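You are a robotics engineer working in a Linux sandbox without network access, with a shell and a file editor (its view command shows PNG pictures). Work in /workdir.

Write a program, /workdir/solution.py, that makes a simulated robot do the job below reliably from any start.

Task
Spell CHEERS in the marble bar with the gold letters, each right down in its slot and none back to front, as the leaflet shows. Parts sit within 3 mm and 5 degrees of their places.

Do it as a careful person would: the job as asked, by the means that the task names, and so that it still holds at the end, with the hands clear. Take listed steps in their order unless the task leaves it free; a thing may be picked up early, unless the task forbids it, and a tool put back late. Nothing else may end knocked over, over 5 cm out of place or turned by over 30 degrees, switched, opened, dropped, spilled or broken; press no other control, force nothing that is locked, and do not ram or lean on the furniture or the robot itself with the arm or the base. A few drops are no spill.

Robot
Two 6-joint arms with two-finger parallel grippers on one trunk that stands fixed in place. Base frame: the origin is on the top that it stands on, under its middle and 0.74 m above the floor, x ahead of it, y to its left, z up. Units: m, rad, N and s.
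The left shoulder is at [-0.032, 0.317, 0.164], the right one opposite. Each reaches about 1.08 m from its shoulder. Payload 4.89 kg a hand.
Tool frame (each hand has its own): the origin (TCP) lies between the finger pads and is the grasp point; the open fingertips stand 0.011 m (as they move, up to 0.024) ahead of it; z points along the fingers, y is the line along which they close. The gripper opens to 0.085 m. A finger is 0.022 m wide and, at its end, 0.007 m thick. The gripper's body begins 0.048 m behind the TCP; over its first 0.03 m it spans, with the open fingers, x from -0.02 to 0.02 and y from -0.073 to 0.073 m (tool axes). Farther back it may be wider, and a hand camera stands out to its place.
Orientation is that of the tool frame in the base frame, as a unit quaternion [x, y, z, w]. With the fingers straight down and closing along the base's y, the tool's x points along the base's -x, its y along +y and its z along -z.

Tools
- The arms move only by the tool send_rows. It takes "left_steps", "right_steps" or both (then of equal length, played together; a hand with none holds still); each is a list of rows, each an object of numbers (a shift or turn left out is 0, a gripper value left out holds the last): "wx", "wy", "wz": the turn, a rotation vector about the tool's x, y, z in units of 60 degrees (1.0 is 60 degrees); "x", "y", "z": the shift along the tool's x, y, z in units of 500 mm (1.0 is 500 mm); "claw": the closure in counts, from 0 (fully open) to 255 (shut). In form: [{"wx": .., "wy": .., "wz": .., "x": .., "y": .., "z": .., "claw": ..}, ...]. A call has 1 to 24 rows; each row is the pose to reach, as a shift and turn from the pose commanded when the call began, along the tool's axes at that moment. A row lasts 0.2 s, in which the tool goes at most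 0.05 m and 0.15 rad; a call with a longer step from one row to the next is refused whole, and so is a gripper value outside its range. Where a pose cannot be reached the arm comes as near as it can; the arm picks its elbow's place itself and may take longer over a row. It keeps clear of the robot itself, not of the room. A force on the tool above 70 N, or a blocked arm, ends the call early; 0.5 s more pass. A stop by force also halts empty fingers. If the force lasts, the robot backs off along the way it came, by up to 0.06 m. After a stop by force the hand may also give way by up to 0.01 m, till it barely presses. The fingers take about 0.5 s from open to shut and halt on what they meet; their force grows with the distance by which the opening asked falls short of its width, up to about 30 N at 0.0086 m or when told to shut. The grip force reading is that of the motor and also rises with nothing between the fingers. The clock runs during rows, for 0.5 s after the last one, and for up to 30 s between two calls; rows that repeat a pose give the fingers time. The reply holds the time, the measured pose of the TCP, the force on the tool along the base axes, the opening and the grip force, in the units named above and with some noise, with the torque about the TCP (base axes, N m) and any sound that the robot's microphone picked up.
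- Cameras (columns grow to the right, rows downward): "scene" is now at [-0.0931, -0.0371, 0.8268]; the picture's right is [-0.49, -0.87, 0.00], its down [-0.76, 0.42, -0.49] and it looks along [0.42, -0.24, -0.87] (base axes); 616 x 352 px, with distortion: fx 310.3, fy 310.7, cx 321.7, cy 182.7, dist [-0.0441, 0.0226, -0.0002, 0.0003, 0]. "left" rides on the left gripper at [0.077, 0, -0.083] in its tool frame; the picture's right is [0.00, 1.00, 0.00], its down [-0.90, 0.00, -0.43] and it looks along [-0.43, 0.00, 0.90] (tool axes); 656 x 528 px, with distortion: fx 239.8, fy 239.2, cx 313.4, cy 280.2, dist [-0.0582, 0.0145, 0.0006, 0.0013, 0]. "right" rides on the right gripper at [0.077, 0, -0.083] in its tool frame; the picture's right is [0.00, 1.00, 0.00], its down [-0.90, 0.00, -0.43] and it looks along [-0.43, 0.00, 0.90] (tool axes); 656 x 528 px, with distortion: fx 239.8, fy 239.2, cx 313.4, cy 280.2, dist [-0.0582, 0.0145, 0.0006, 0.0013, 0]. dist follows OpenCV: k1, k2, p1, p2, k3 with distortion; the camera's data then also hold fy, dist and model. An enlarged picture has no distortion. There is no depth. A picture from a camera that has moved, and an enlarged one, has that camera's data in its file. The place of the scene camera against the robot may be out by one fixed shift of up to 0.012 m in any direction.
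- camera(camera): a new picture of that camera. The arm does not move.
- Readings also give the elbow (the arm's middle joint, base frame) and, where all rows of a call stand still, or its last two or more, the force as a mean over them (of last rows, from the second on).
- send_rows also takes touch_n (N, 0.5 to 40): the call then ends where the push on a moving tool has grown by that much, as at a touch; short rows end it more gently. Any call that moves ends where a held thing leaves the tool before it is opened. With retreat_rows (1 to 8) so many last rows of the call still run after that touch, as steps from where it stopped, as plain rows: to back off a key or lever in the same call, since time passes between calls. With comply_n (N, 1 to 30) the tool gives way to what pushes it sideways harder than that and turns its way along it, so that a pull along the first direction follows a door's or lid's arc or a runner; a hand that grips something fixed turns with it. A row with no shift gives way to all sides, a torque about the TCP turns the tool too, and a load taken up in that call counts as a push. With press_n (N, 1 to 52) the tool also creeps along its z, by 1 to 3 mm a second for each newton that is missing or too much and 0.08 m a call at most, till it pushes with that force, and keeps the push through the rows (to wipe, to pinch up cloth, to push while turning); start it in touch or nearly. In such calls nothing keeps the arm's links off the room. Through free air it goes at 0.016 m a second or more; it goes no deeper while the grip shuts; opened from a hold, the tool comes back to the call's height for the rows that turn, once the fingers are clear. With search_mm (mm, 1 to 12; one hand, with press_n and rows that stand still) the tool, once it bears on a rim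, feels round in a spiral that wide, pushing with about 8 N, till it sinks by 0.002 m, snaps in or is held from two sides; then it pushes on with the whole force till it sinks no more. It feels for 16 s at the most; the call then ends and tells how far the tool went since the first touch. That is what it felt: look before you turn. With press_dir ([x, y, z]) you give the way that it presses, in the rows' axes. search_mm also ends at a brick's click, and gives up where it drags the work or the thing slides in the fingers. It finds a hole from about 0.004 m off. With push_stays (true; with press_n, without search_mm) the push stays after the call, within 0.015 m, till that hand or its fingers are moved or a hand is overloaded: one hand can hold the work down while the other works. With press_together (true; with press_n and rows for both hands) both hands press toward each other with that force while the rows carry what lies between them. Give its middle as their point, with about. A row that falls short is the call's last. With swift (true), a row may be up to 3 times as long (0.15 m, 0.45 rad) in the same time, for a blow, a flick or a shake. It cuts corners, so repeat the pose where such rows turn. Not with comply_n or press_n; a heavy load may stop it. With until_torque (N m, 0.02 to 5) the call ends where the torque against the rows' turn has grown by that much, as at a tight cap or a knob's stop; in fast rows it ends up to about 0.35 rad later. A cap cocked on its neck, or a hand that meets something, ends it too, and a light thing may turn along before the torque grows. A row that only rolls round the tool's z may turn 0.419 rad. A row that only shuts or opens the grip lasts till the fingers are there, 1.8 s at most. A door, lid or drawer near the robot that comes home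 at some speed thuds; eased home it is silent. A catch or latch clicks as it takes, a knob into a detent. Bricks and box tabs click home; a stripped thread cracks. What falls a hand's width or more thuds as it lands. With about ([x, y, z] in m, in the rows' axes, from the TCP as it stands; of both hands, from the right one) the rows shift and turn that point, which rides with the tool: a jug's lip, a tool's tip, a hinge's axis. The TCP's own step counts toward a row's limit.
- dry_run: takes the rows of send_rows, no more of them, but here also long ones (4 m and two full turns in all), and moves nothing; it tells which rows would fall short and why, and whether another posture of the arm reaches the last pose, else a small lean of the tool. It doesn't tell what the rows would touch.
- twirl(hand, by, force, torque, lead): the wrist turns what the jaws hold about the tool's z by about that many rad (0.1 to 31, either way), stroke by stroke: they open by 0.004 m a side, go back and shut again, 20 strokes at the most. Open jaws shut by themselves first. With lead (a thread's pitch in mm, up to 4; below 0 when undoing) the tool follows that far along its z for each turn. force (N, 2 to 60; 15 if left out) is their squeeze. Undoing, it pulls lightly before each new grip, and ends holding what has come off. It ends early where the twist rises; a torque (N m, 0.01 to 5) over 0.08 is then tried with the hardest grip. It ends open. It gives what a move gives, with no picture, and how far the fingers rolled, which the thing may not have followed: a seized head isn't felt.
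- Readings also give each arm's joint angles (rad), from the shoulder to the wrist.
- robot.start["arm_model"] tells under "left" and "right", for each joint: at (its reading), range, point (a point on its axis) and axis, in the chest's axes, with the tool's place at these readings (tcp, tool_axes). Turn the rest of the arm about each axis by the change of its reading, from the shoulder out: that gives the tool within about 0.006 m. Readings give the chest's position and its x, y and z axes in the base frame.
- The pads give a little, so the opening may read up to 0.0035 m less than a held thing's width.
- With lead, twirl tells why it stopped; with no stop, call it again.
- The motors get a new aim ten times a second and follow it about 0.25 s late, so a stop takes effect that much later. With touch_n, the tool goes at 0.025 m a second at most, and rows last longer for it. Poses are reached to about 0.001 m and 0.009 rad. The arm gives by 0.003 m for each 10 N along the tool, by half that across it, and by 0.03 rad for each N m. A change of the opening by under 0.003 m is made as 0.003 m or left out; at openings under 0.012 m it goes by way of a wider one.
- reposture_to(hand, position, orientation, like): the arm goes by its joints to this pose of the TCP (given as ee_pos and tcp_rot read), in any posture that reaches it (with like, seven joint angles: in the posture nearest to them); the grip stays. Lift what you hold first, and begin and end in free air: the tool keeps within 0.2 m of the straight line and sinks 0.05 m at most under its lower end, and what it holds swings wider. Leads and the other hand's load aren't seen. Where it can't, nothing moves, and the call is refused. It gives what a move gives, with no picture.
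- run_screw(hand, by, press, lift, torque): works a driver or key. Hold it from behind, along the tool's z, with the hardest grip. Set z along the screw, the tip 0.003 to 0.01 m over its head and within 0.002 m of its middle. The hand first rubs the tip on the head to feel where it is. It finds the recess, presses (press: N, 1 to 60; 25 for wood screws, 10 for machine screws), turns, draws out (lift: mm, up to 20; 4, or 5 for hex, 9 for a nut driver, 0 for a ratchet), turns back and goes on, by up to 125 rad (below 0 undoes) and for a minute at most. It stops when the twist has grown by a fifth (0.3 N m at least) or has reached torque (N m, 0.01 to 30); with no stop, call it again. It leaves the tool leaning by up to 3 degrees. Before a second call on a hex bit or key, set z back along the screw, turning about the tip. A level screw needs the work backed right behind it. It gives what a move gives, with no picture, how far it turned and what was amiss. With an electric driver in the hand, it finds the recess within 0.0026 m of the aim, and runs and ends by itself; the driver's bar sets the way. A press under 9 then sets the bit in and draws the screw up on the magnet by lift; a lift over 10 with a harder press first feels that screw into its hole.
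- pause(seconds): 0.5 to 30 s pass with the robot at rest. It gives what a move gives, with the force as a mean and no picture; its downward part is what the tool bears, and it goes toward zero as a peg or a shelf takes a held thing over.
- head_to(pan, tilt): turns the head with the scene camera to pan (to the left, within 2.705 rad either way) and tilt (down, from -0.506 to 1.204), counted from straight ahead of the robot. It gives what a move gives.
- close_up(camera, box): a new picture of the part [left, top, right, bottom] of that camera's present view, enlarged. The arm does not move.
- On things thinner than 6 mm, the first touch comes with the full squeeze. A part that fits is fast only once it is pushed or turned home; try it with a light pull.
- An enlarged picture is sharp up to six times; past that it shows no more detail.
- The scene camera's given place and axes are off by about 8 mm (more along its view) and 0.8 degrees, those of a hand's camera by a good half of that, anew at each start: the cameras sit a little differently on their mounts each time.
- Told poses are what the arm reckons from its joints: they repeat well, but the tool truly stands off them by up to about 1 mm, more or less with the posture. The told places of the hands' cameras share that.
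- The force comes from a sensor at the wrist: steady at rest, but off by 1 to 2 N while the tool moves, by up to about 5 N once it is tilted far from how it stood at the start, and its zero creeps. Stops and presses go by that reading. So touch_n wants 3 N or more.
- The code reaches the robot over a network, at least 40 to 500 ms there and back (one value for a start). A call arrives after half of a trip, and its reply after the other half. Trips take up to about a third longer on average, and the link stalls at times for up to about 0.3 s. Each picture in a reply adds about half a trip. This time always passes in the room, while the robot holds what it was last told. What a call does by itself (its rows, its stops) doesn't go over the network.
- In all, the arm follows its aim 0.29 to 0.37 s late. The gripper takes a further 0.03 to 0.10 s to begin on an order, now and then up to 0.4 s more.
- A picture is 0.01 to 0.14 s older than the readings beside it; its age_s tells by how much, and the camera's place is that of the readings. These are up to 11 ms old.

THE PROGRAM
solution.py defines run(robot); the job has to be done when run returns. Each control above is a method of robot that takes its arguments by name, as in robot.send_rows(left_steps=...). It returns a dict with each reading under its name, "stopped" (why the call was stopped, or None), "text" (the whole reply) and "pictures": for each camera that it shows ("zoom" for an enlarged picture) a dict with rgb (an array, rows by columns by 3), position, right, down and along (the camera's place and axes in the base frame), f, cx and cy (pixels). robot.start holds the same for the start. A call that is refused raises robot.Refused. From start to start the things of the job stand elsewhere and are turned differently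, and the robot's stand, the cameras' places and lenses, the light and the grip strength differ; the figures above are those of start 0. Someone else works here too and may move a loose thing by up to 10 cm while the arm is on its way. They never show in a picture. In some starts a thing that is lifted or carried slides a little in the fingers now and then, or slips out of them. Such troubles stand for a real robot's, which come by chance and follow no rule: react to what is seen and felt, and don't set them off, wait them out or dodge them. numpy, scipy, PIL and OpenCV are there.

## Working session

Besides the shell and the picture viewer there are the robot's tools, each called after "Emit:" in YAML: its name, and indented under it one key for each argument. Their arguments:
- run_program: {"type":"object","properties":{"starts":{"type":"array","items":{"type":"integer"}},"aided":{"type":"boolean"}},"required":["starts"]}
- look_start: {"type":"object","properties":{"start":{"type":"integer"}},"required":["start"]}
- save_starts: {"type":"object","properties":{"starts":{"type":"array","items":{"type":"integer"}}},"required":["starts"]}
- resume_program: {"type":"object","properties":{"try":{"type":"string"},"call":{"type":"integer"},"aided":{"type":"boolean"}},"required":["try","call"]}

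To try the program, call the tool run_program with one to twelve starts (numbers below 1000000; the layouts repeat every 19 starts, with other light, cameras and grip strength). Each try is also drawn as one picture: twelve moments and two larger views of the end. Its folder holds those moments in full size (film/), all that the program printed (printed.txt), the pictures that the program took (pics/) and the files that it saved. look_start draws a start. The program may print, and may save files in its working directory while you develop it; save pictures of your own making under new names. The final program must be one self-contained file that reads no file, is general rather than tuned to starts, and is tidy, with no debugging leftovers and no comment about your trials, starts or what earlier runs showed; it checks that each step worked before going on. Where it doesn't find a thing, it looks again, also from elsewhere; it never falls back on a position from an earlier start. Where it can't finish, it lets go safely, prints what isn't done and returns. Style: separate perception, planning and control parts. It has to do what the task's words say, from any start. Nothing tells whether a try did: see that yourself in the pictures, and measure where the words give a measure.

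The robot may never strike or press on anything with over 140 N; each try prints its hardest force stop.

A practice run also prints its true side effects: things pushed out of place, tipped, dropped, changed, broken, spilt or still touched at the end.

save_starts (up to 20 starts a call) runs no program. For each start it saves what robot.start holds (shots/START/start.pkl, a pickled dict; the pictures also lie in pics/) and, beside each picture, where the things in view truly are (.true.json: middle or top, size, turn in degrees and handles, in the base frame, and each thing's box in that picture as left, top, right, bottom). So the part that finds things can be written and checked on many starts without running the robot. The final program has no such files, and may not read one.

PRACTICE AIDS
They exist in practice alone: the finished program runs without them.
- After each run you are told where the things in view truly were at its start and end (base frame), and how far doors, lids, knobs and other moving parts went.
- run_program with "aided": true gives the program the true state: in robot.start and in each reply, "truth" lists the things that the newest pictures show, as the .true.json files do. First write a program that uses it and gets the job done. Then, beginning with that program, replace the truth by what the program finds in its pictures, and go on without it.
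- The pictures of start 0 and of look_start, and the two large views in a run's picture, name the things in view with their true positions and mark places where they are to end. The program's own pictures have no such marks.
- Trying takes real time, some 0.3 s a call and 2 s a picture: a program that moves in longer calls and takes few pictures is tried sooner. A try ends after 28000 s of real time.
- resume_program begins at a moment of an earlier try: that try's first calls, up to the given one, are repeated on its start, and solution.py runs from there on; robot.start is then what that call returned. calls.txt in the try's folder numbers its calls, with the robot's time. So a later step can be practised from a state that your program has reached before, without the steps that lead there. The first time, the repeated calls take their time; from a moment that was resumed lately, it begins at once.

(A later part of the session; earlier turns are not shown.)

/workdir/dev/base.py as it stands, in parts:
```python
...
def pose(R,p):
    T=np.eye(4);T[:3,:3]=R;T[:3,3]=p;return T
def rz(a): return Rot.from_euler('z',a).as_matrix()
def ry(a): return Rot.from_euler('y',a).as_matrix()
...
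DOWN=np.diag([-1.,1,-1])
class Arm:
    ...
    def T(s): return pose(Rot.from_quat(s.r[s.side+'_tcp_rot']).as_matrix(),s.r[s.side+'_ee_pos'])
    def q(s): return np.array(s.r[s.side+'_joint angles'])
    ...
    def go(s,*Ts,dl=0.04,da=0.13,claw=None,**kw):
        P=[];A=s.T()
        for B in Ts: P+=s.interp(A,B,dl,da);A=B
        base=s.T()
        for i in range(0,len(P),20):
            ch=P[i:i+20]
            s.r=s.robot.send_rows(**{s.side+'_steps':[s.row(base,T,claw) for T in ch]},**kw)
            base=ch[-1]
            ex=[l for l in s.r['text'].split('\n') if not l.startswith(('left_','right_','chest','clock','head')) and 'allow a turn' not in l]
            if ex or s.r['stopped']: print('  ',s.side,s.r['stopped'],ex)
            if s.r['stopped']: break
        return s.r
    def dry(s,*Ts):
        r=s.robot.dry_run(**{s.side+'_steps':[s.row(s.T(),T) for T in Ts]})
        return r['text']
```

View /workdir/m1.png

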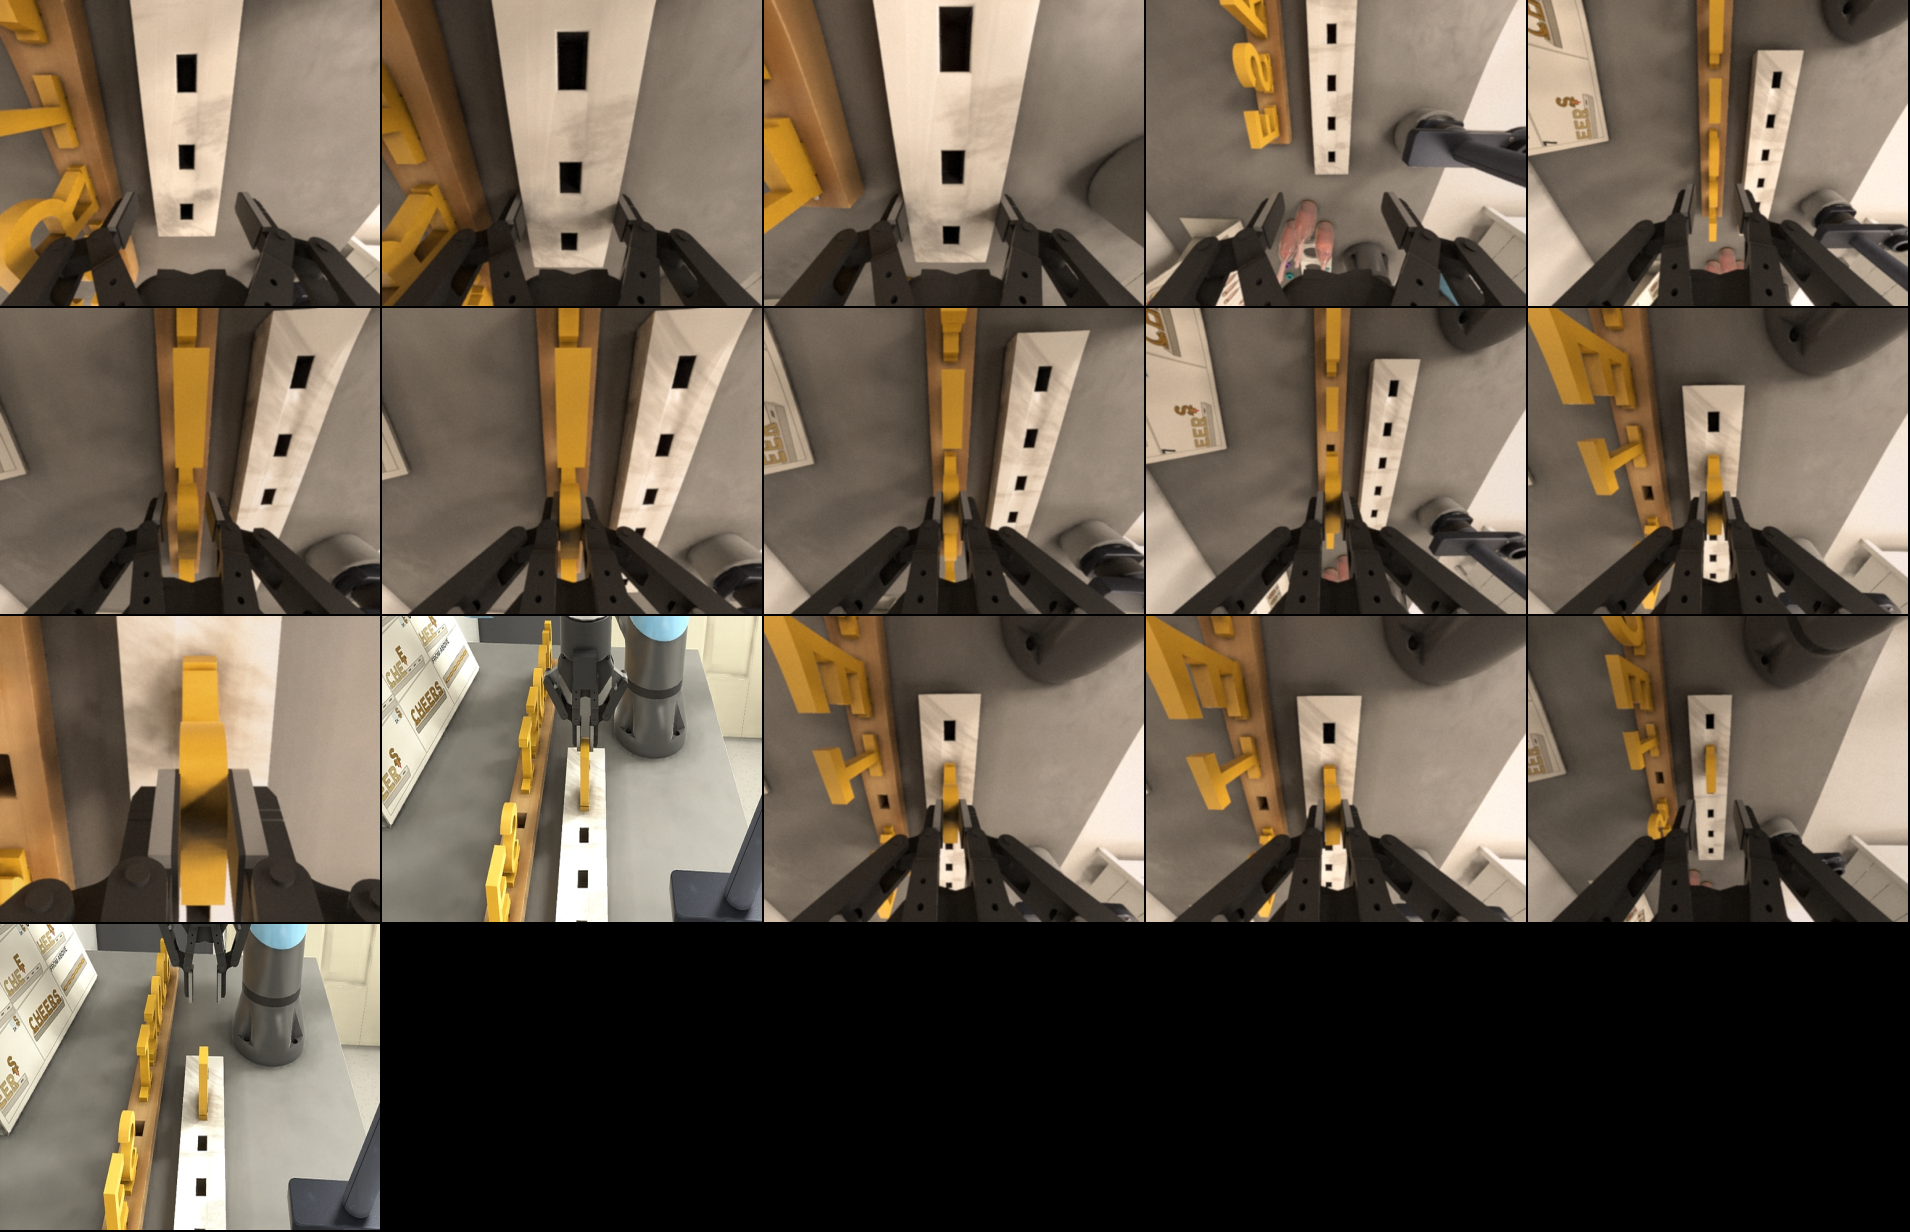

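```bash
cd /workdir
cat > dev/x4.py <<'E'
def run(robot):
    L=Arm(robot,'left');R=Arm(robot,'right')
    G0=rz(np.pi/2)@DOWN
    def near(l):
        c=[t for t in L.r['truth'] if 'letter' in t['name']]
        return min(c,key=lambda t:np.linalg.norm(np.array(t['centre'][:2])-l[:2]))
    def st(tag,l):
        r=L.r;t=near(np.array(r['left_ee_pos']))
        print(tag,r['clock'],'z',r['left_ee_pos'][2],'F',r['left_wrist_force'],r['left_gripper_width'],r['left_grasp_force'],t['name'][0],np.round((np.array(t['centre'])-r['left_ee_pos'])*1000).astype(int),t['tilt'])
    def hold(claw=None,n=3):
        L.r=robot.send_rows(left_steps=[{'claw':claw} if claw is not None else {'x':0}]*n)
    ls=sorted([t for t in robot.start['truth'] if 'letter' in t['name']],key=lambda t:-t['centre'][1])[:3]
    L.go(pose(DOWN,[.29,-.1,.3]),pose(G0,[.29,-.1,.25]),claw=150)
    robot.camera(camera='left')
    for t in ls[::-1]:
        l=np.array(t['centre'])*[1,1,0]
        L.go(pose(G0,l+[0,0,.2]),claw=150)
        L.go(pose(G0,l+[0,0,.08]),dl=.02)
        hold(255,4);st('grip',l)
        for z in (.085,.095,.105,.12):
            L.go(pose(G0,l+[0,0,z]),dl=.005);st('lift',l)
        L.go(pose(G0,l+[0,0,.2]));st('up',l)
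        L.go(pose(G0,l+[-.08,0,.2]));st('side',l)
        L.go(pose(G0,l+[0,0,.2]));st('back',l)
        hold(n=10);st('wait',l)
        t=near(l);d=np.array(t['centre'])-L.T()[:3,3]
        L.go(pose(G0,l+[0,0,.085]-d*[0,1,1]));st('over',l)
        L.go(pose(G0,l+[0,0,.055]-d*[0,1,1]),dl=.004,touch_n=8);st('in',l)
        hold(150,3)
        L.go(pose(G0,l+[0,0,.2]))
E
sed -i "s/if ex or s.r\['stopped'\]: print('  ',s.side,s.r\['stopped'\],ex)/if ex: print('  ',s.side,[e[:110] for e in ex])/" dev/base.py
cat dev/base.py dev/x4.py > solution.py
```

```text
(no output)
```

Emit:
run_program:
  starts: [16,0,2,3,5,6]
  aided: true

```text
start 16: the program ran to its end; ended at 91 s after 47 calls; force stops 0; side effects: none; picture: runs/007_start16/film.png
truly, at the start (base frame, m): marble bar middle [0.185, -0.313, 0.014], turned -89.0 degrees; c-shaped letter middle [0.29, -0.48, 0.054], turned -90.0 degrees; h-shaped letter middle [0.29, -0.556, 0.055], turned -90.0 degrees; e-shaped letter middle [0.29, -0.024, 0.055], turned -90.0 degrees; e-shaped letter middle [0.29, -0.328, 0.055], turned 90.0 degrees; r-shaped letter middle [0.29, -0.176, 0.055], turned -90.0 degrees; s-shaped letter middle [0.29, -0.1, 0.054], turned 90.0 degrees; t-shaped letter middle [0.29, -0.252, 0.055], turned -90.0 degrees; flute bowl middle [0.24, 0.202, 0.076], turned -90.0 degrees; flute bowl middle [0.285, 0.274, 0.076], turned -90.0 degrees
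truly, at the end (base frame, m): marble bar middle [0.185, -0.313, 0.014], turned -89.0 degrees; c-shaped letter middle [0.29, -0.48, 0.054], turned -90.0 degrees; h-shaped letter middle [0.29, -0.556, 0.055], turned -90.0 degrees; e-shaped letter middle [0.29, -0.024, 0.055], turned -90.0 degrees; e-shaped letter middle [0.29, -0.328, 0.055], turned 90.0 degrees; r-shaped letter middle [0.29, -0.176, 0.055], turned -90.0 degrees; s-shaped letter middle [0.29, -0.099, 0.054], turned 90.0 degrees; t-shaped letter middle [0.29, -0.252, 0.055], turned -90.0 degrees; flute bowl middle [0.24, 0.202, 0.076], turned -90.0 degrees; flute bowl middle [0.285, 0.274, 0.076], turned -90.0 degrees; flute bowl middle [0.195, 0.276, 0.076], turned -90.0 degrees; o-shaped letter middle [0.29, -0.404, 0.054], turned -90.0 degrees
grip 10.8 z 0.0798 F [0.8, 0.0, 0.1] 0.014 34.7 r [ -1  -1 -25] 0
lift 12.3 z 0.0848 F [0.2, 0.4, -0.7] 0.014 34.6 r [ -1  -1 -26] 0
lift 14.0 z 0.0952 F [0.2, 0.9, -1.4] 0.014 34.6 r [  0  -1 -25] 0
lift 15.5 z 0.1054 F [0.0, 0.3, -0.5] 0.014 34.8 r [  1  -1 -25] 0
lift 17.3 z 0.1194 F [-0.1, 0.2, -1.1] 0.014 34.8 r [  0  -1 -25] 0
up 19.0 z 0.2002 F [0.0, 0.2, -1.1] 0.014 35.2 r [  0  -2 -25] 0
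side 20.5 z 0.1998 F [0.5, 0.0, -0.4] 0.014 35.0 r [  0  -1 -25] 0
back 22.0 z 0.2003 F [-0.5, -0.1, -0.6] 0.014 34.5 r [  0  -1 -25] 0
wait 25.1 z 0.2001 F [-0.4, 0.0, -0.7] 0.014 34.7 r [  0  -1 -25] 0
over 26.8 z 0.1098 F [-0.1, 0.3, 0.0] 0.014 35.0 r [  0  -1 -25] 0
in 29.5 z 0.0805 F [0.3, 0.4, -0.6] 0.014 35.1 r [  0  -1 -26] 0
grip 39.1 z 0.0795 F [-0.1, 0.0, 0.4] 0.014 35.0 s [  0  -1 -26] 0
lift 40.6 z 0.0852 F [0.2, 0.1, -0.9] 0.014 35.0 s [  0  -1 -25] 0
lift 42.1 z 0.0949 F [-0.2, -0.1, -0.8] 0.014 34.9 s [  0   0 -25] 0
lift 43.8 z 0.1052 F [0.0, 0.0, -1.1] 0.014 34.6 s [  0   0 -25] 0
lift 45.5 z 0.12 F [0.2, -0.1, -1.4] 0.014 34.1 s [  0   0 -26] 0
up 47.2 z 0.2001 F [0.4, -0.1, -1.1] 0.014 34.4 s [  0   0 -26] 0
side 48.7 z 0.1996 F [0.3, 0.0, -0.5] 0.014 34.9 s [  0   0 -26] 1
back 50.4 z 0.1995 F [-0.1, 0.1, -0.4] 0.014 34.4 s [  0  -1 -30] 1
wait 53.6 z 0.1996 F [-0.3, 0.2, -0.5] 0.014 34.8 s [  0  -1 -29] 1
over 55.3 z 0.1139 F [0.1, 0.0, -0.2] 0.014 34.7 s [  0   0 -29] 1
in 58.0 z 0.0836 F [0.3, -1.9, -0.2] 0.014 34.6 s [  0   0 -29] 1
grip 67.5 z 0.0804 F [0.1, -0.1, 0.2] 0.014 34.8 e [  0   0 -25] 0
lift 68.8 z 0.0846 F [0.1, 0.3, -0.9] 0.014 34.6 e [  1   0 -26] 0
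lift 70.5 z 0.0954 F [0.1, 0.2, -0.8] 0.014 35.1 e [  0   0 -25] 0
lift 72.0 z 0.1047 F [0.1, 0.0, -1.0] 0.014 34.9 e [  0   0 -26] 1
lift 74.0 z 0.1204 F [0.0, -0.3, -0.9] 0.014 34.7 e [  0   0 -25] 0
up 75.8 z 0.1994 F [0.2, 0.1, -1.1] 0.014 34.5 e [  0   0 -25] 0
side 77.3 z 0.2005 F [0.6, -0.2, -0.6] 0.014 34.9 e [  1   0 -27] 0
back 79.0 z 0.1997 F [-0.2, -0.1, -0.7] 0.014 34.6 e [  0   0 -26] 0
wait 82.1 z 0.1998 F [-0.2, 0.0, -0.6] 0.014 35.2 e [  0   0 -26] 0
over 83.9 z 0.1107 F [0.2, 0.2, 0.0] 0.014 35.0 e [  0   0 -26] 0
in 86.6 z 0.0808 F [0.0, 0.4, 0.0] 0.014 34.6 e [  0   0 -26] 0

start 0: the program ran to its end; ended at 72 s after 47 calls; force stops 0; side effects: none; picture: runs/007_start0/film.png
truly, at the start (base frame, m): marble bar middle [0.196, -0.313, 0.014], turned -91.0 degrees; c-shaped letter middle [0.29, -0.48, 0.054], turned -90.0 degrees; h-shaped letter middle [0.29, -0.556, 0.055], turned -90.0 degrees; e-shaped letter middle [0.29, -0.024, 0.055], turned -90.0 degrees; e-shaped letter middle [0.29, -0.328, 0.055], turned 90.0 degrees; r-shaped letter middle [0.29, -0.176, 0.055], turned -90.0 degrees; s-shaped letter middle [0.29, -0.1, 0.054], turned 90.0 degrees; t-shaped letter middle [0.29, -0.252, 0.055], turned -90.0 degrees; flute bowl middle [0.24, 0.202, 0.076], turned -90.0 degrees; flute bowl middle [0.285, 0.274, 0.076], turned -90.0 degrees; sign leaflet middle [0.457, -0.411, 0.133], turned -93.0 degrees
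truly, at the end (base frame, m): marble bar middle [0.196, -0.313, 0.014], turned -91.0 degrees; c-shaped letter middle [0.29, -0.48, 0.054], turned -90.0 degrees; h-shaped letter middle [0.29, -0.556, 0.055], turned -90.0 degrees; e-shaped letter middle [0.291, -0.025, 0.055], turned -90.0 degrees; e-shaped letter middle [0.29, -0.328, 0.055], turned 90.0 degrees; r-shaped letter middle [0.291, -0.177, 0.055], turned -90.0 degrees; s-shaped letter middle [0.197, -0.014, 0.007], turned 20.0 degrees; t-shaped letter middle [0.29, -0.252, 0.055], turned -90.0 degrees; flute bowl middle [0.24, 0.202, 0.076], turned -90.0 degrees; flute bowl middle [0.285, 0.274, 0.076], turned -90.0 degrees; flute bowl middle [0.195, 0.276, 0.076], turned -90.0 degrees; o-shaped letter middle [0.29, -0.404, 0.054], turned -90.0 degrees; sign leaflet middle [0.457, -0.411, 0.133], turned -93.0 degrees
grip 9.0 z 0.0806 F [0.2, -0.4, 0.4] 0.014 29.6 r [  0   1 -26] 0
lift 10.0 z 0.0844 F [0.2, -1.4, -0.9] 0.014 29.8 r [  0   0 -26] 0
lift 11.3 z 0.0954 F [0.4, -0.4, -0.3] 0.014 30.1 r [  1   0 -26] 0
lift 12.4 z 0.1051 F [0.5, -1.0, -0.3] 0.014 29.4 r [  0   1 -26] 0
lift 13.7 z 0.1197 F [0.1, -0.4, -0.4] 0.014 30.3 r [  0   1 -26] 0
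up 15.1 z 0.2005 F [0.0, 0.3, -0.3] 0.014 29.7 r [  0   0 -26] 0
side 16.2 z 0.1997 F [0.1, -0.9, 0.1] 0.014 29.3 r [  0   1 -26] 0
back 17.3 z 0.2 F [0.7, -0.5, -0.5] 0.014 29.4 r [  1   0 -30] 3
wait 20.1 z 0.1998 F [0.1, -0.6, -0.3] 0.014 29.8 r [  0   0 -30] 3
over 21.4 z 0.1151 F [0.6, -0.2, -1.0] 0.014 29.8 r [  0   1 -30] 3
in 23.7 z 0.0856 F [0.3, -0.1, 2.3] 0.014 30.1 r [  0   1 -30] 2
grip 31.4 z 0.0795 F [0.3, -0.6, 0.8] 0.014 30.0 s [  0   0 -26] 0
lift 32.5 z 0.085 F [0.1, -0.2, 0.2] 0.014 29.9 s [  0   0 -25] 0
lift 33.8 z 0.0953 F [0.2, 0.1, -0.5] 0.014 29.9 s [  0  -1 -25] 0
lift 35.0 z 0.1048 F [0.5, -0.5, 0.1] 0.014 30.3 s [  0  -1 -25] 0
lift 36.5 z 0.1203 F [0.0, -1.1, -0.6] 0.014 29.7 s [  0   0 -25] 0
up 37.6 z 0.1998 F [1.0, -0.9, -0.8] 0.014 29.5 s [  0  -1 -25] 0
   left ['stopped in row 3 (left hand): the held thing left the tool; the commanded pose is now the measured one']
side 38.9 z 0.1999 F [0.7, -1.4, -0.3] 0.0 21.5 s [  24   84 -166] 83
back 40.0 z 0.1997 F [0.6, -0.8, 0.4] 0.0 21.4 e [   0   76 -145] 0
wait 42.8 z 0.1996 F [0.3, -0.7, -0.1] 0.0 21.3 e [   0   76 -145] 0
over 44.1 z 0.2301 F [0.6, 0.2, 0.3] 0.0 21.6 r [   2   -1 -175] 0
in 46.4 z 0.1995 F [0.1, -0.4, -0.3] 0.0 21.0 r [   1   -1 -145] 0
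grip 54.1 z 0.0804 F [0.7, -0.3, 0.6] 0.014 29.9 e [  1   0 -25] 0
lift 55.0 z 0.0849 F [0.0, -0.7, -0.3] 0.014 29.7 e [  0   0 -26] 0
lift 56.3 z 0.0951 F [0.1, -0.3, -0.7] 0.014 29.5 e [  0   0 -26] 0
lift 57.5 z 0.105 F [0.3, -1.0, -0.5] 0.014 29.1 e [  0   0 -26] 0
lift 59.0 z 0.1202 F [0.9, -0.7, -0.3] 0.014 29.7 e [  1   0 -26] 0
up 60.1 z 0.1994 F [0.5, -0.4, -0.4] 0.014 30.4 e [  0  -1 -25] 0
side 61.6 z 0.2006 F [0.7, -0.4, -0.4] 0.014 30.0 e [  0   0 -26] 0
back 62.9 z 0.2 F [0.5, -0.4, 0.2] 0.014 29.5 e [  0   1 -26] 0
wait 65.7 z 0.2002 F [0.3, -0.7, 0.0] 0.014 29.7 e [  0   1 -26] 0
over 67.0 z 0.1108 F [0.3, -0.7, -0.2] 0.014 30.1 e [  1   0 -26] 0
in 69.3 z 0.0814 F [0.6, -1.0, -0.2] 0.014 29.9 e [  0  -1 -25] 0

start 2: the program ran to its end; ended at 80 s after 47 calls; force stops 0; side effects: none; picture: runs/007_start2/film.png
truly, at the start (base frame, m): marble bar middle [0.179, -0.249, 0.014], turned -92.0 degrees; c-shaped letter middle [0.29, -0.48, 0.054], turned -90.0 degrees; h-shaped letter middle [0.29, -0.556, 0.055], turned -90.0 degrees; e-shaped letter middle [0.29, -0.024, 0.055], turned -90.0 degrees; e-shaped letter middle [0.29, -0.328, 0.055], turned 90.0 degrees; r-shaped letter middle [0.29, -0.176, 0.055], turned -90.0 degrees; s-shaped letter middle [0.29, -0.1, 0.054], turned 90.0 degrees; sign leaflet middle [0.443, -0.288, 0.133], turned -98.0 degrees; t-shaped letter middle [0.29, -0.252, 0.055], turned -90.0 degrees; flute bowl middle [0.24, 0.202, 0.076], turned -90.0 degrees; flute bowl middle [0.285, 0.274, 0.076], turned -90.0 degrees; o-shaped letter middle [0.29, -0.404, 0.054], turned -90.0 degrees
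truly, at the end (base frame, m): marble bar middle [0.179, -0.249, 0.014], turned -92.0 degrees; c-shaped letter middle [0.29, -0.48, 0.054], turned -90.0 degrees; h-shaped letter middle [0.29, -0.556, 0.055], turned -90.0 degrees; e-shaped letter middle [0.29, -0.025, 0.055], turned -90.0 degrees; e-shaped letter middle [0.29, -0.328, 0.055], turned 90.0 degrees; r-shaped letter middle [0.29, -0.176, 0.055], turned -90.0 degrees; s-shaped letter middle [0.29, -0.1, 0.054], turned 90.0 degrees; t-shaped letter middle [0.29, -0.252, 0.055], turned -90.0 degrees; flute bowl middle [0.24, 0.202, 0.076], turned -90.0 degrees; sign leaflet middle [0.443, -0.288, 0.133], turned -98.0 degrees; flute bowl middle [0.285, 0.274, 0.076], turned -90.0 degrees; flute bowl middle [0.195, 0.276, 0.076], turned -90.0 degrees; o-shaped letter middle [0.29, -0.404, 0.054], turned -90.0 degrees
grip 10.1 z 0.08 F [-0.2, -0.3, 0.8] 0.014 27.7 r [  1   1 -25] 0
lift 11.3 z 0.0847 F [0.3, -0.6, 0.0] 0.014 27.6 r [  0   1 -26] 0
lift 12.8 z 0.0955 F [0.1, 0.1, 0.0] 0.014 27.7 r [  0   1 -25] 1
lift 14.1 z 0.1044 F [0.4, -0.8, 0.8] 0.014 27.8 r [  0   1 -25] 1
lift 15.8 z 0.1207 F [0.0, -0.1, 0.1] 0.014 28.2 r [  0   0 -26] 0
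up 17.1 z 0.1999 F [0.3, 0.1, -0.2] 0.014 27.6 r [  0   1 -26] 1
side 18.4 z 0.2003 F [0.6, 0.3, -0.2] 0.014 28.4 r [  0   0 -25] 1
back 19.9 z 0.1999 F [0.1, -0.3, -0.2] 0.014 27.9 r [  0   1 -26] 0
wait 22.8 z 0.1998 F [0.1, -0.2, -0.3] 0.014 27.6 r [  0   1 -26] 0
over 24.2 z 0.1106 F [0.6, -0.3, 0.4] 0.014 27.7 r [  0   1 -26] 0
in 26.8 z 0.0812 F [0.7, -0.1, -0.3] 0.014 27.7 r [  0   1 -25] 0
grip 35.2 z 0.0801 F [0.0, 0.8, 0.6] 0.014 27.9 s [  0   0 -26] 0
lift 36.3 z 0.0854 F [0.4, -0.4, -0.3] 0.014 27.5 s [  0   0 -26] 0
lift 37.6 z 0.0945 F [0.1, -0.1, -0.7] 0.014 27.6 s [  0   0 -26] 0
lift 39.1 z 0.105 F [-0.1, -0.3, -0.5] 0.014 28.3 s [  0   0 -26] 1
lift 40.8 z 0.1201 F [1.0, -0.6, -0.2] 0.014 27.4 s [  0   1 -26] 0
up 42.0 z 0.2004 F [-0.3, -0.1, -0.3] 0.014 27.9 s [  0   0 -26] 0
side 43.5 z 0.1995 F [1.1, -0.9, -0.7] 0.014 27.4 s [  0   1 -27] 0
back 45.0 z 0.2001 F [-0.8, -0.3, -0.1] 0.014 27.9 s [ -1   1 -26] 0
wait 47.9 z 0.2001 F [-0.4, -0.1, 0.0] 0.014 27.8 s [  0   0 -26] 0
over 49.4 z 0.1113 F [0.5, -0.2, -0.6] 0.014 27.6 s [  0   0 -26] 0
in 51.9 z 0.0809 F [0.0, 0.1, 0.4] 0.014 27.3 s [  0   0 -26] 0
grip 60.3 z 0.0798 F [0.4, -0.2, 0.1] 0.014 27.7 e [  0   0 -25] 0
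lift 61.6 z 0.0855 F [0.5, 0.2, -0.7] 0.014 27.9 e [  0   0 -26] 0
lift 62.9 z 0.0946 F [-0.4, 0.0, 0.1] 0.014 27.3 e [  0  -1 -25] 0
lift 64.4 z 0.1047 F [0.4, 0.0, -1.0] 0.014 28.0 e [  0  -1 -25] 1
lift 66.1 z 0.1201 F [-0.1, 0.3, 0.2] 0.014 28.1 e [  0   0 -25] 0
up 67.4 z 0.2005 F [0.5, 0.4, -0.2] 0.014 27.6 e [  0   0 -26] 0
side 68.8 z 0.1999 F [-0.1, -0.3, -0.2] 0.014 27.7 e [  0   0 -25] 0
back 70.3 z 0.2006 F [0.0, -0.3, -0.3] 0.014 28.3 e [  0   0 -26] 0
wait 73.2 z 0.2004 F [0.2, -0.2, -0.1] 0.014 27.9 e [  0   0 -25] 0
over 74.7 z 0.1104 F [0.2, 0.4, 0.3] 0.014 28.1 e [  0  -1 -25] 1
in 77.2 z 0.0802 F [-0.4, 0.2, 0.8] 0.014 27.9 e [  0   0 -25] 0

start 3: the program ran to its end; ended at 75 s after 47 calls; force stops 0; side effects: none; picture: runs/007_start3/film.png
truly, at the start (base frame, m): marble bar middle [0.193, -0.301, 0.014], turned -85.0 degrees; c-shaped letter middle [0.29, -0.48, 0.054], turned -90.0 degrees; h-shaped letter middle [0.29, -0.556, 0.055], turned -90.0 degrees; e-shaped letter middle [0.29, -0.024, 0.055], turned -90.0 degrees; e-shaped letter middle [0.29, -0.328, 0.055], turned 90.0 degrees; r-shaped letter middle [0.29, -0.176, 0.055], turned -90.0 degrees; s-shaped letter middle [0.29, -0.1, 0.054], turned 90.0 degrees; sign leaflet middle [0.484, -0.246, 0.133], turned -77.0 degrees; t-shaped letter middle [0.29, -0.252, 0.055], turned -90.0 degrees; flute bowl middle [0.24, 0.202, 0.076], turned -90.0 degrees; flute bowl middle [0.285, 0.274, 0.076], turned -90.0 degrees
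truly, at the end (base frame, m): marble bar middle [0.193, -0.301, 0.014], turned -85.0 degrees; c-shaped letter middle [0.29, -0.48, 0.054], turned -90.0 degrees; h-shaped letter middle [0.29, -0.556, 0.055], turned -90.0 degrees; e-shaped letter middle [0.29, -0.025, 0.055], turned -90.0 degrees; e-shaped letter middle [0.29, -0.328, 0.055], turned 90.0 degrees; r-shaped letter middle [0.29, -0.176, 0.055], turned -90.0 degrees; s-shaped letter middle [0.29, -0.099, 0.054], turned 90.0 degrees; t-shaped letter middle [0.29, -0.252, 0.055], turned -90.0 degrees; flute bowl middle [0.24, 0.202, 0.076], turned -90.0 degrees; sign leaflet middle [0.484, -0.246, 0.133], turned -77.0 degrees; flute bowl middle [0.285, 0.274, 0.076], turned -90.0 degrees; flute bowl middle [0.195, 0.276, 0.076], turned -90.0 degrees; o-shaped letter middle [0.29, -0.404, 0.054], turned -90.0 degrees
grip 9.7 z 0.0809 F [0.5, 0.1, 0.7] 0.014 28.9 r [  0   0 -26] 0
lift 10.6 z 0.0844 F [0.7, 0.1, -0.6] 0.014 28.8 r [  0   0 -26] 1
lift 12.0 z 0.0951 F [0.2, 0.0, -1.1] 0.014 28.6 r [  0   0 -26] 0
lift 13.2 z 0.1053 F [0.6, -0.4, -0.5] 0.014 28.4 r [  0  -1 -26] 1
lift 14.5 z 0.1196 F [0.2, -0.1, -0.5] 0.014 28.5 r [  0   0 -27] 0
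up 15.9 z 0.2003 F [0.2, 0.1, -0.3] 0.014 29.1 r [  0  -1 -26] 1
side 17.0 z 0.1998 F [0.3, -0.3, -0.3] 0.014 28.9 r [  0  -1 -26] 0
back 18.4 z 0.2 F [-0.2, -0.1, -0.4] 0.014 28.5 r [  0   0 -26] 0
wait 21.2 z 0.2002 F [-0.1, -0.4, -0.5] 0.014 28.3 r [  0   0 -26] 0
over 22.7 z 0.1109 F [0.2, -0.2, 0.1] 0.014 29.2 r [  0   0 -26] 0
in 25.0 z 0.0815 F [0.8, -0.1, -0.1] 0.014 28.6 r [  0   0 -27] 0
grip 32.9 z 0.0802 F [0.5, 0.3, 0.3] 0.014 28.9 s [  0  -1 -26] 0
lift 33.8 z 0.0853 F [0.2, -0.3, -0.2] 0.014 28.9 s [  0  -1 -26] 0
lift 35.0 z 0.0945 F [0.1, -0.5, -0.4] 0.014 28.3 s [  0  -1 -26] 0
lift 36.3 z 0.1054 F [0.3, 0.1, -0.4] 0.014 28.7 s [  0  -1 -26] 0
lift 37.7 z 0.1202 F [0.6, -0.3, -0.4] 0.014 28.7 s [  0  -1 -26] 0
up 38.9 z 0.2 F [0.1, -0.1, -0.5] 0.014 29.0 s [  0  -1 -26] 0
side 40.2 z 0.1996 F [0.0, 0.0, -0.2] 0.014 29.2 s [  1  -1 -27] 0
back 41.6 z 0.1997 F [0.1, -0.2, -0.3] 0.014 28.9 s [  1  -1 -26] 0
wait 44.4 z 0.1998 F [0.1, -0.4, -0.3] 0.014 29.4 s [  1  -1 -26] 0
over 45.8 z 0.1111 F [0.0, -0.3, -0.1] 0.014 28.6 s [  0  -1 -26] 0
in 48.1 z 0.0808 F [0.0, -0.1, 0.2] 0.014 29.2 s [  0   0 -26] 0
grip 56.1 z 0.0797 F [0.4, 0.1, 0.5] 0.014 29.6 e [  0  -1 -25] 0
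lift 57.3 z 0.0845 F [0.3, 0.1, -0.3] 0.014 28.5 e [  1  -1 -26] 0
lift 58.7 z 0.095 F [0.3, 0.1, -0.6] 0.014 29.2 e [  0  -1 -25] 0
lift 60.0 z 0.106 F [0.0, 0.3, -0.7] 0.014 28.6 e [  0   0 -25] 0
lift 61.4 z 0.1197 F [0.5, 0.1, -0.5] 0.014 29.1 e [  0  -1 -26] 1
up 62.8 z 0.1995 F [0.4, -0.2, -0.6] 0.014 29.0 e [  0  -1 -26] 0
side 64.1 z 0.2002 F [0.8, -0.2, -0.2] 0.014 29.1 e [  0  -1 -25] 0
back 65.5 z 0.2002 F [0.2, 0.3, -0.3] 0.014 28.9 e [  0  -1 -25] 1
wait 68.2 z 0.2003 F [0.0, 0.1, -0.6] 0.014 28.9 e [  1  -1 -25] 1
over 69.6 z 0.1099 F [0.4, 0.4, -0.2] 0.014 29.2 e [  0  -1 -25] 0
in 72.0 z 0.0811 F [0.0, -0.2, 0.4] 0.014 28.9 e [  0  -1 -25] 0

start 5: the program ran to its end; ended at 83 s after 47 calls; force stops 0; side effects: none; picture: runs/007_start5/film.png
truly, at the start (base frame, m): marble bar middle [0.203, -0.253, 0.014], turned -87.0 degrees; c-shaped letter middle [0.29, -0.48, 0.054], turned -90.0 degrees; h-shaped letter middle [0.29, -0.556, 0.055], turned -90.0 degrees; e-shaped letter middle [0.29, -0.024, 0.055], turned -90.0 degrees; e-shaped letter middle [0.29, -0.328, 0.055], turned 90.0 degrees; r-shaped letter middle [0.29, -0.176, 0.055], turned -90.0 degrees; s-shaped letter middle [0.29, -0.1, 0.054], turned 90.0 degrees; t-shaped letter middle [0.29, -0.252, 0.055], turned -90.0 degrees; flute bowl middle [0.24, 0.202, 0.076], turned -90.0 degrees; sign leaflet middle [0.446, -0.382, 0.133], turned -93.0 degrees; flute bowl middle [0.285, 0.274, 0.076], turned -90.0 degrees
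truly, at the end (base frame, m): marble bar middle [0.203, -0.253, 0.014], turned -87.0 degrees; c-shaped letter middle [0.29, -0.48, 0.054], turned -90.0 degrees; h-shaped letter middle [0.29, -0.556, 0.055], turned -90.0 degrees; e-shaped letter middle [0.289, -0.024, 0.055], turned -90.0 degrees; e-shaped letter middle [0.29, -0.328, 0.055], turned 90.0 degrees; r-shaped letter middle [0.29, -0.176, 0.055], turned -91.0 degrees; s-shaped letter middle [0.29, -0.101, 0.054], turned 90.0 degrees; t-shaped letter middle [0.29, -0.252, 0.055], turned -90.0 degrees; flute bowl middle [0.24, 0.202, 0.076], turned -90.0 degrees; flute bowl middle [0.285, 0.274, 0.076], turned -90.0 degrees; flute bowl middle [0.195, 0.276, 0.076], turned -90.0 degrees; sign leaflet middle [0.446, -0.382, 0.133], turned -93.0 degrees; o-shaped letter middle [0.29, -0.404, 0.054], turned -90.0 degrees
grip 10.2 z 0.0801 F [0.8, 0.5, 0.1] 0.0139 30.0 r [  1  -1 -25] 1
lift 11.3 z 0.0849 F [1.4, 0.5, -1.3] 0.0139 29.6 r [  1  -1 -25] 0
lift 12.9 z 0.0948 F [1.1, -0.1, -1.1] 0.0139 30.1 r [  0  -1 -25] 0
lift 14.5 z 0.1051 F [0.6, 0.1, -1.8] 0.0139 30.0 r [  0  -1 -25] 1
lift 16.1 z 0.1202 F [1.0, -0.4, -1.9] 0.0139 29.4 r [  0  -1 -25] 1
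up 17.4 z 0.1999 F [0.1, 0.0, -1.1] 0.0139 29.8 r [  1   0 -25] 1
side 18.8 z 0.2003 F [0.9, 0.5, -1.2] 0.0139 29.4 r [  0   0 -25] 1
back 20.3 z 0.1998 F [0.8, 0.3, -1.9] 0.0139 29.5 r [  1   0 -25] 0
wait 23.2 z 0.1997 F [0.7, 0.5, -1.6] 0.0139 30.5 r [  1   0 -26] 0
over 24.8 z 0.1105 F [0.6, -0.2, -0.4] 0.0139 29.9 r [  0  -1 -25] 0
in 27.3 z 0.0812 F [0.3, 0.3, -0.8] 0.0139 29.8 r [  0  -1 -25] 1
grip 36.2 z 0.0803 F [0.2, 0.4, 0.2] 0.0139 29.6 s [  0  -1 -26] 0
lift 37.4 z 0.0847 F [1.3, 1.4, -1.2] 0.0139 29.8 s [  1   0 -27] 0
lift 38.9 z 0.0952 F [0.7, 0.2, -1.2] 0.0139 29.9 s [  0  -1 -26] 0
lift 40.2 z 0.1052 F [0.3, 0.1, -1.4] 0.0139 29.2 s [  0   0 -26] 0
lift 41.9 z 0.1194 F [0.5, 0.8, -1.2] 0.0139 30.2 s [ -1   0 -26] 0
up 43.4 z 0.2006 F [0.6, 0.2, -1.3] 0.0139 29.6 s [  1  -1 -26] 1
side 44.7 z 0.1995 F [1.4, 0.2, -1.5] 0.0139 29.8 s [  0  -1 -26] 0
back 46.3 z 0.2003 F [1.3, -0.3, -1.3] 0.0139 29.5 s [  0   0 -26] 0
wait 49.2 z 0.2003 F [1.2, -0.1, -1.2] 0.0139 30.2 s [  0   0 -26] 0
over 50.8 z 0.1111 F [0.9, 0.4, -0.1] 0.0139 29.3 s [  0  -1 -26] 0
in 53.4 z 0.0809 F [0.7, 0.6, -0.9] 0.0139 29.9 s [  0   0 -26] 0
grip 62.3 z 0.08 F [0.8, 0.3, -0.1] 0.0139 29.8 e [  0   0 -25] 0
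lift 63.7 z 0.0849 F [1.1, 0.2, -2.3] 0.0139 29.6 e [  0   0 -26] 1
lift 65.2 z 0.0955 F [0.7, 0.6, -0.6] 0.0139 30.4 e [  0   0 -25] 1
lift 66.6 z 0.1041 F [1.3, -0.2, -0.9] 0.0139 29.9 e [  0   0 -25] 1
lift 68.3 z 0.1206 F [0.9, 0.6, -1.6] 0.0139 29.6 e [ -1   0 -26] 1
up 69.7 z 0.2002 F [1.0, 0.6, -1.5] 0.0139 29.9 e [  0  -1 -25] 0
side 71.0 z 0.1998 F [1.2, 0.3, -1.4] 0.0139 30.0 e [  0   0 -26] 0
back 72.4 z 0.1997 F [0.4, 0.5, -0.8] 0.0139 29.8 e [  0  -1 -26] 0
wait 75.3 z 0.1998 F [0.3, 0.5, -0.8] 0.0139 29.6 e [  0  -1 -26] 0
over 76.8 z 0.1111 F [0.7, 1.3, -0.5] 0.0139 29.5 e [  0   0 -26] 0
in 79.4 z 0.0809 F [0.9, 0.2, -1.0] 0.0139 29.6 e [  1   0 -26] 0

start 6: the program ran to its end; ended at 76 s after 47 calls; force stops 0; side effects: none; picture: runs/007_start6/film.png
truly, at the start (base frame, m): marble bar middle [0.177, -0.266, 0.014], turned -92.0 degrees; c-shaped letter middle [0.29, -0.48, 0.054], turned -90.0 degrees; h-shaped letter middle [0.29, -0.556, 0.055], turned -90.0 degrees; e-shaped letter middle [0.29, -0.024, 0.055], turned -90.0 degrees; e-shaped letter middle [0.29, -0.328, 0.055], turned 90.0 degrees; r-shaped letter middle [0.29, -0.176, 0.055], turned -90.0 degrees; s-shaped letter middle [0.29, -0.1, 0.054], turned 90.0 degrees; sign leaflet middle [0.526, -0.33, 0.133], turned -106.0 degrees; t-shaped letter middle [0.29, -0.252, 0.055], turned -90.0 degrees
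truly, at the end (base frame, m): marble bar middle [0.177, -0.266, 0.014], turned -92.0 degrees; c-shaped letter middle [0.29, -0.48, 0.054], turned -90.0 degrees; h-shaped letter middle [0.29, -0.556, 0.055], turned -90.0 degrees; e-shaped letter middle [0.29, -0.024, 0.055], turned -90.0 degrees; e-shaped letter middle [0.29, -0.328, 0.055], turned 90.0 degrees; r-shaped letter middle [0.29, -0.177, 0.055], turned -90.0 degrees; s-shaped letter middle [0.29, -0.1, 0.054], turned 90.0 degrees; t-shaped letter middle [0.29, -0.252, 0.055], turned -90.0 degrees; flute bowl middle [0.24, 0.202, 0.076], turned -90.0 degrees; flute bowl middle [0.285, 0.274, 0.076], turned -90.0 degrees; flute bowl middle [0.195, 0.276, 0.076], turned -90.0 degrees; sign leaflet middle [0.526, -0.33, 0.133], turned -106.0 degrees; o-shaped letter middle [0.29, -0.404, 0.054], turned -90.0 degrees
grip 10.2 z 0.0801 F [0.4, -0.2, 1.0] 0.014 36.6 r [  0   0 -25] 1
lift 11.2 z 0.0848 F [0.0, 0.1, -0.5] 0.014 36.6 r [  0   0 -26] 0
lift 12.5 z 0.095 F [0.0, 0.1, -1.0] 0.014 36.4 r [  0   0 -25] 1
lift 13.9 z 0.1055 F [-0.3, -0.2, -0.6] 0.014 37.1 r [  0   0 -25] 0
lift 15.3 z 0.1194 F [0.0, 0.0, -0.6] 0.014 37.1 r [  0   0 -25] 0
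up 16.7 z 0.2002 F [0.2, 0.1, -0.8] 0.014 37.1 r [  0   0 -25] 0
side 18.1 z 0.2002 F [-0.1, -0.1, -0.1] 0.014 37.0 r [  0  -1 -25] 0
back 19.5 z 0.2 F [-0.4, -0.4, -0.5] 0.014 36.8 r [  0   0 -25] 1
wait 22.3 z 0.1999 F [-0.1, -0.1, -0.4] 0.014 37.3 r [  0   0 -26] 1
over 23.7 z 0.1108 F [0.1, -0.5, -0.3] 0.014 36.8 r [  0   0 -26] 0
in 26.1 z 0.0812 F [0.0, -0.1, 0.6] 0.014 37.4 r [  0  -1 -25] 0
grip 34.5 z 0.0802 F [0.5, 0.9, 1.0] 0.014 36.9 s [  0   0 -26] 0
lift 35.5 z 0.0852 F [0.3, 0.2, -0.6] 0.014 37.4 s [  0   0 -26] 1
lift 36.7 z 0.0945 F [0.0, 0.4, -0.5] 0.014 37.0 s [  0   0 -25] 0
lift 38.1 z 0.1054 F [0.2, -0.1, -1.0] 0.014 37.1 s [  0   0 -26] 1
lift 39.5 z 0.1192 F [-0.4, -0.3, -0.3] 0.014 37.1 s [  0   0 -26] 0
up 40.9 z 0.2005 F [0.0, -0.1, -0.7] 0.014 36.6 s [  0   0 -27] 0
side 42.3 z 0.1998 F [0.2, -0.3, -0.3] 0.014 37.1 s [  0   0 -26] 0
back 43.7 z 0.2 F [-0.6, 0.2, 0.1] 0.014 37.0 s [  1   0 -26] 0
wait 46.5 z 0.1999 F [-0.8, 0.0, 0.2] 0.014 37.0 s [  0   0 -26] 0
over 47.9 z 0.1116 F [-0.2, 0.2, 0.3] 0.014 36.8 s [  0   0 -27] 0
in 50.2 z 0.0803 F [0.4, 0.1, 0.7] 0.014 36.9 s [  0  -1 -26] 0
grip 58.2 z 0.0803 F [0.1, 0.2, 1.3] 0.014 36.6 e [  0   0 -25] 0
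lift 59.2 z 0.0846 F [-0.2, -0.3, -0.4] 0.014 36.6 e [  0  -1 -26] 0
lift 60.6 z 0.0951 F [-0.1, -0.3, -0.5] 0.014 37.0 e [  0   0 -25] 0
lift 61.8 z 0.1052 F [0.2, -0.2, -0.5] 0.014 37.2 e [  0   0 -25] 0
lift 63.2 z 0.1202 F [0.0, 0.1, -0.6] 0.014 37.1 e [  0   0 -25] 0
up 64.4 z 0.1997 F [-0.2, -0.3, -0.4] 0.014 36.7 e [  0   0 -26] 0
side 65.6 z 0.1998 F [0.5, 0.2, -0.2] 0.014 36.5 e [  1  -1 -26] 0
back 66.8 z 0.1996 F [-0.3, -0.1, -0.5] 0.014 36.5 e [  0   0 -26] 0
wait 69.6 z 0.1996 F [-0.3, -0.2, -0.2] 0.014 36.4 e [  0   0 -26] 0
over 71.0 z 0.1106 F [0.1, 0.2, -0.2] 0.014 36.5 e [  0  -1 -26] 0
in 73.4 z 0.0805 F [-0.3, 0.0, 0.1] 0.014 36.7 e [  0   0 -26] 0
```

```bash
cd /workdir
cat > dev/x5.py <<'E'
LOG=open('log.txt','w')
def log(*a): print(*a,file=LOG,flush=True)
def look_at(cam_pos,target,up_hint):
    """tool pose so that camera sits at cam_pos, looks at target; tool x roughly along up_hint"""
    al=np.array(target,float)-cam_pos;al/=np.linalg.norm(al)
    dn=-np.array(up_hint,float);dn-=al*(dn@al);dn/=np.linalg.norm(dn)
    C=np.array([np.cross(dn,al),dn,al]).T
    a=np.arctan2(.4305,.9026);Ct=np.array([[0,1,0],[-np.cos(a),0,-np.sin(a)],[-np.sin(a),0,np.cos(a)]]).T
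    R=C@Ct.T
    return pose(R,np.array(cam_pos)-R@[.077,0,-.083])
def run(robot):
    L=Arm(robot,'left');R=Arm(robot,'right')
    c=np.array([.06,-.42,0]);G0=rz(np.pi/2)@DOWN
    def arc(q,rad,z): return pose(rz(q+np.pi/2)@DOWN,c+rz(q)@[rad,.139,0]+[0,0,z])
    def zoom(side,P,k):
        r=robot.camera(camera=side)['pictures'][side]
        X=(np.array(P)-r['position']);u=r['cx']+r['f']*(X@r['right'])/(X@r['along']);v=r['cy']+r['f']*(X@r['down'])/(X@r['along'])
        w,h=328/k,264/k
        return robot.close_up(camera=side,box=[int(u-w),int(v-h),int(u+w),int(v+h)])
    def hold(A,claw=None,n=3):
        A.r=robot.send_rows(**{A.side+'_steps':[{'claw':claw} if claw is not None else {'x':0}]*n})
    R.go(*[arc(q,.35,.4) for q in np.linspace(-1.56,-2.9,8)])
    # calibration views
    L.go(pose(DOWN,[.3,-.1,.35]))
    for yaw,tilt,p in ((0,0,[.27,-.2,.25]),(80,0,[.22,-.15,.2]),(0,.4,[.2,-.2,.2]),(-90,0,[.22,-.28,.2]),(-90,0,[.22,-.25,.14])):
        L.go(pose(rz(np.radians(yaw))@ry(tilt)@DOWN,p));hold(L);robot.camera(camera='left')
    L.go(pose(DOWN,[.22,-.2,.3]))
    # slide bar out of the way
    b=[t for t in robot.start['truth'] if 'marble' in t['name']][0];a=np.radians(b['yaw']);u=np.array([np.cos(a),np.sin(a),0]);C=np.array(b['centre'])*[1,1,0]
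    # faces
    for y in (-.024,-.1,-.176,-.252):
        L.go(look_at(np.array([.13 if y<-.12 else .17,y,.16]),[.29,y,.075],[-1,0,-1]));hold(L);zoom('left',[.283,y,.065],2.6)
    L.go(pose(DOWN,[.25,-.25,.3]))
    # friction drag test
    p=C-u*.1
    L.go(pose(rz(a+np.pi/2)@DOWN,p+[0,0,.2]),pose(rz(a+np.pi/2)@DOWN,p+[0,0,.05]),claw=100)
    L.go(pose(rz(a+np.pi/2)@DOWN,p+[0,0,.035]),touch_n=5,dl=.004);log('touch',L.T()[:3,3],L.r['left_gripper_width'])
    r=robot.camera(camera='left')
    T=L.T();L.go(pose(T[:3,:3],T[:3,3]+[0,.06,0]),dl=.005,press_n=25)
    log('drag',L.T()[:3,3],L.r['left_wrist_force'],[t['centre'] for t in L.r['truth'] if 'marble' in t['name']],b['centre'])
    L.go(pose(T[:3,:3],L.T()[:3,3]+[0,0,.2]),claw=0)
    L.go(pose(DOWN,[.3,0,.4]),pose(DOWN,[.35,.35,.45]))
    # right arm: reach map and faces from behind
    R.go(*[arc(q,.35,.4) for q in np.linspace(-2.9,-.6,12)])
    R.go(pose(G0,[.33,-.42,.33]),claw=200);log(R.q())
    for z in (.08,.12,.2):
        for y in (-.56,-.48,-.42,-.36,-.3,-.25):
            log('R',z,y,R.dry(pose(G0,[.33,y,.25]),pose(G0,[.33,y,z]),pose(G0,[.15,y,z]))[27:100])
    for y in (.05,0,-.05):
        log('Rmast',y,R.dry(pose(G0,[.33,y,.25]),pose(G0,[.3,y,.08]),pose(G0,[.05,y,.08]))[27:100])
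    hold(R,0)
    for yaw,tilt,p in ((90,0,[.25,-.15,.2]),(0,0,[.27,-.2,.25]),(0,.4,[.24,-.15,.2]),(-80,0,[.25,-.2,.2])):
        R.go(pose(rz(np.radians(yaw))@ry(tilt)@DOWN,p));hold(R);robot.camera(camera='right')
    R.go(pose(G0,[.3,-.3,.33]),pose(rz(np.pi/2)@DOWN,[.33,-.45,.33]));log(R.q())
    # take C out and show it to the left camera
    for y in (-.48,-.556):
        R.go(pose(G0,[.29,y,.25]),claw=150);R.go(pose(G0,[.29,y,.08]),dl=.02);hold(R,255,4)
        R.go(pose(G0,[.29,y,.22]),dl=.02)
        R.go(pose(G0,[.29,-.2,.22]),pose(DOWN,[.29,-.2,.22]));hold(R)
        log('held',R.T()[:3,3],[t for t in R.r['truth'] if t['name'][0] in 'ch'])
        L.go(look_at(np.array([.29,.03,.22]),[.29,-.2,.2],[0,0,1]));hold(L);log(L.q())
        zoom('left',[.29,-.2,.19],4)
        if y==-.48:
            zoom('left',[.29,-.2,.27],1.5)
            R.go(pose(G0,[.29,-.2,.22]));hold(R);zoom('left',[.29,-.2,.17],6);zoom('left',[.29,-.2,.27],1.5)
        R.go(pose(G0,[.29,-.2,.22]));R.go(pose(G0,[.29,y,.22]),pose(G0,[.29,y,.11]));R.go(pose(G0,[.29,y,.08]),dl=.004,touch_n=8);hold(R,150);R.go(pose(G0,[.29,y,.25]))
    R.go(pose(G0,[.29,-.2,.22]));hold(R,0,4);zoom('left',[.29,-.2,.27],1.5)
E
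cat dev/base.py dev/x5.py > solution.py
```

```text
(no output)
```

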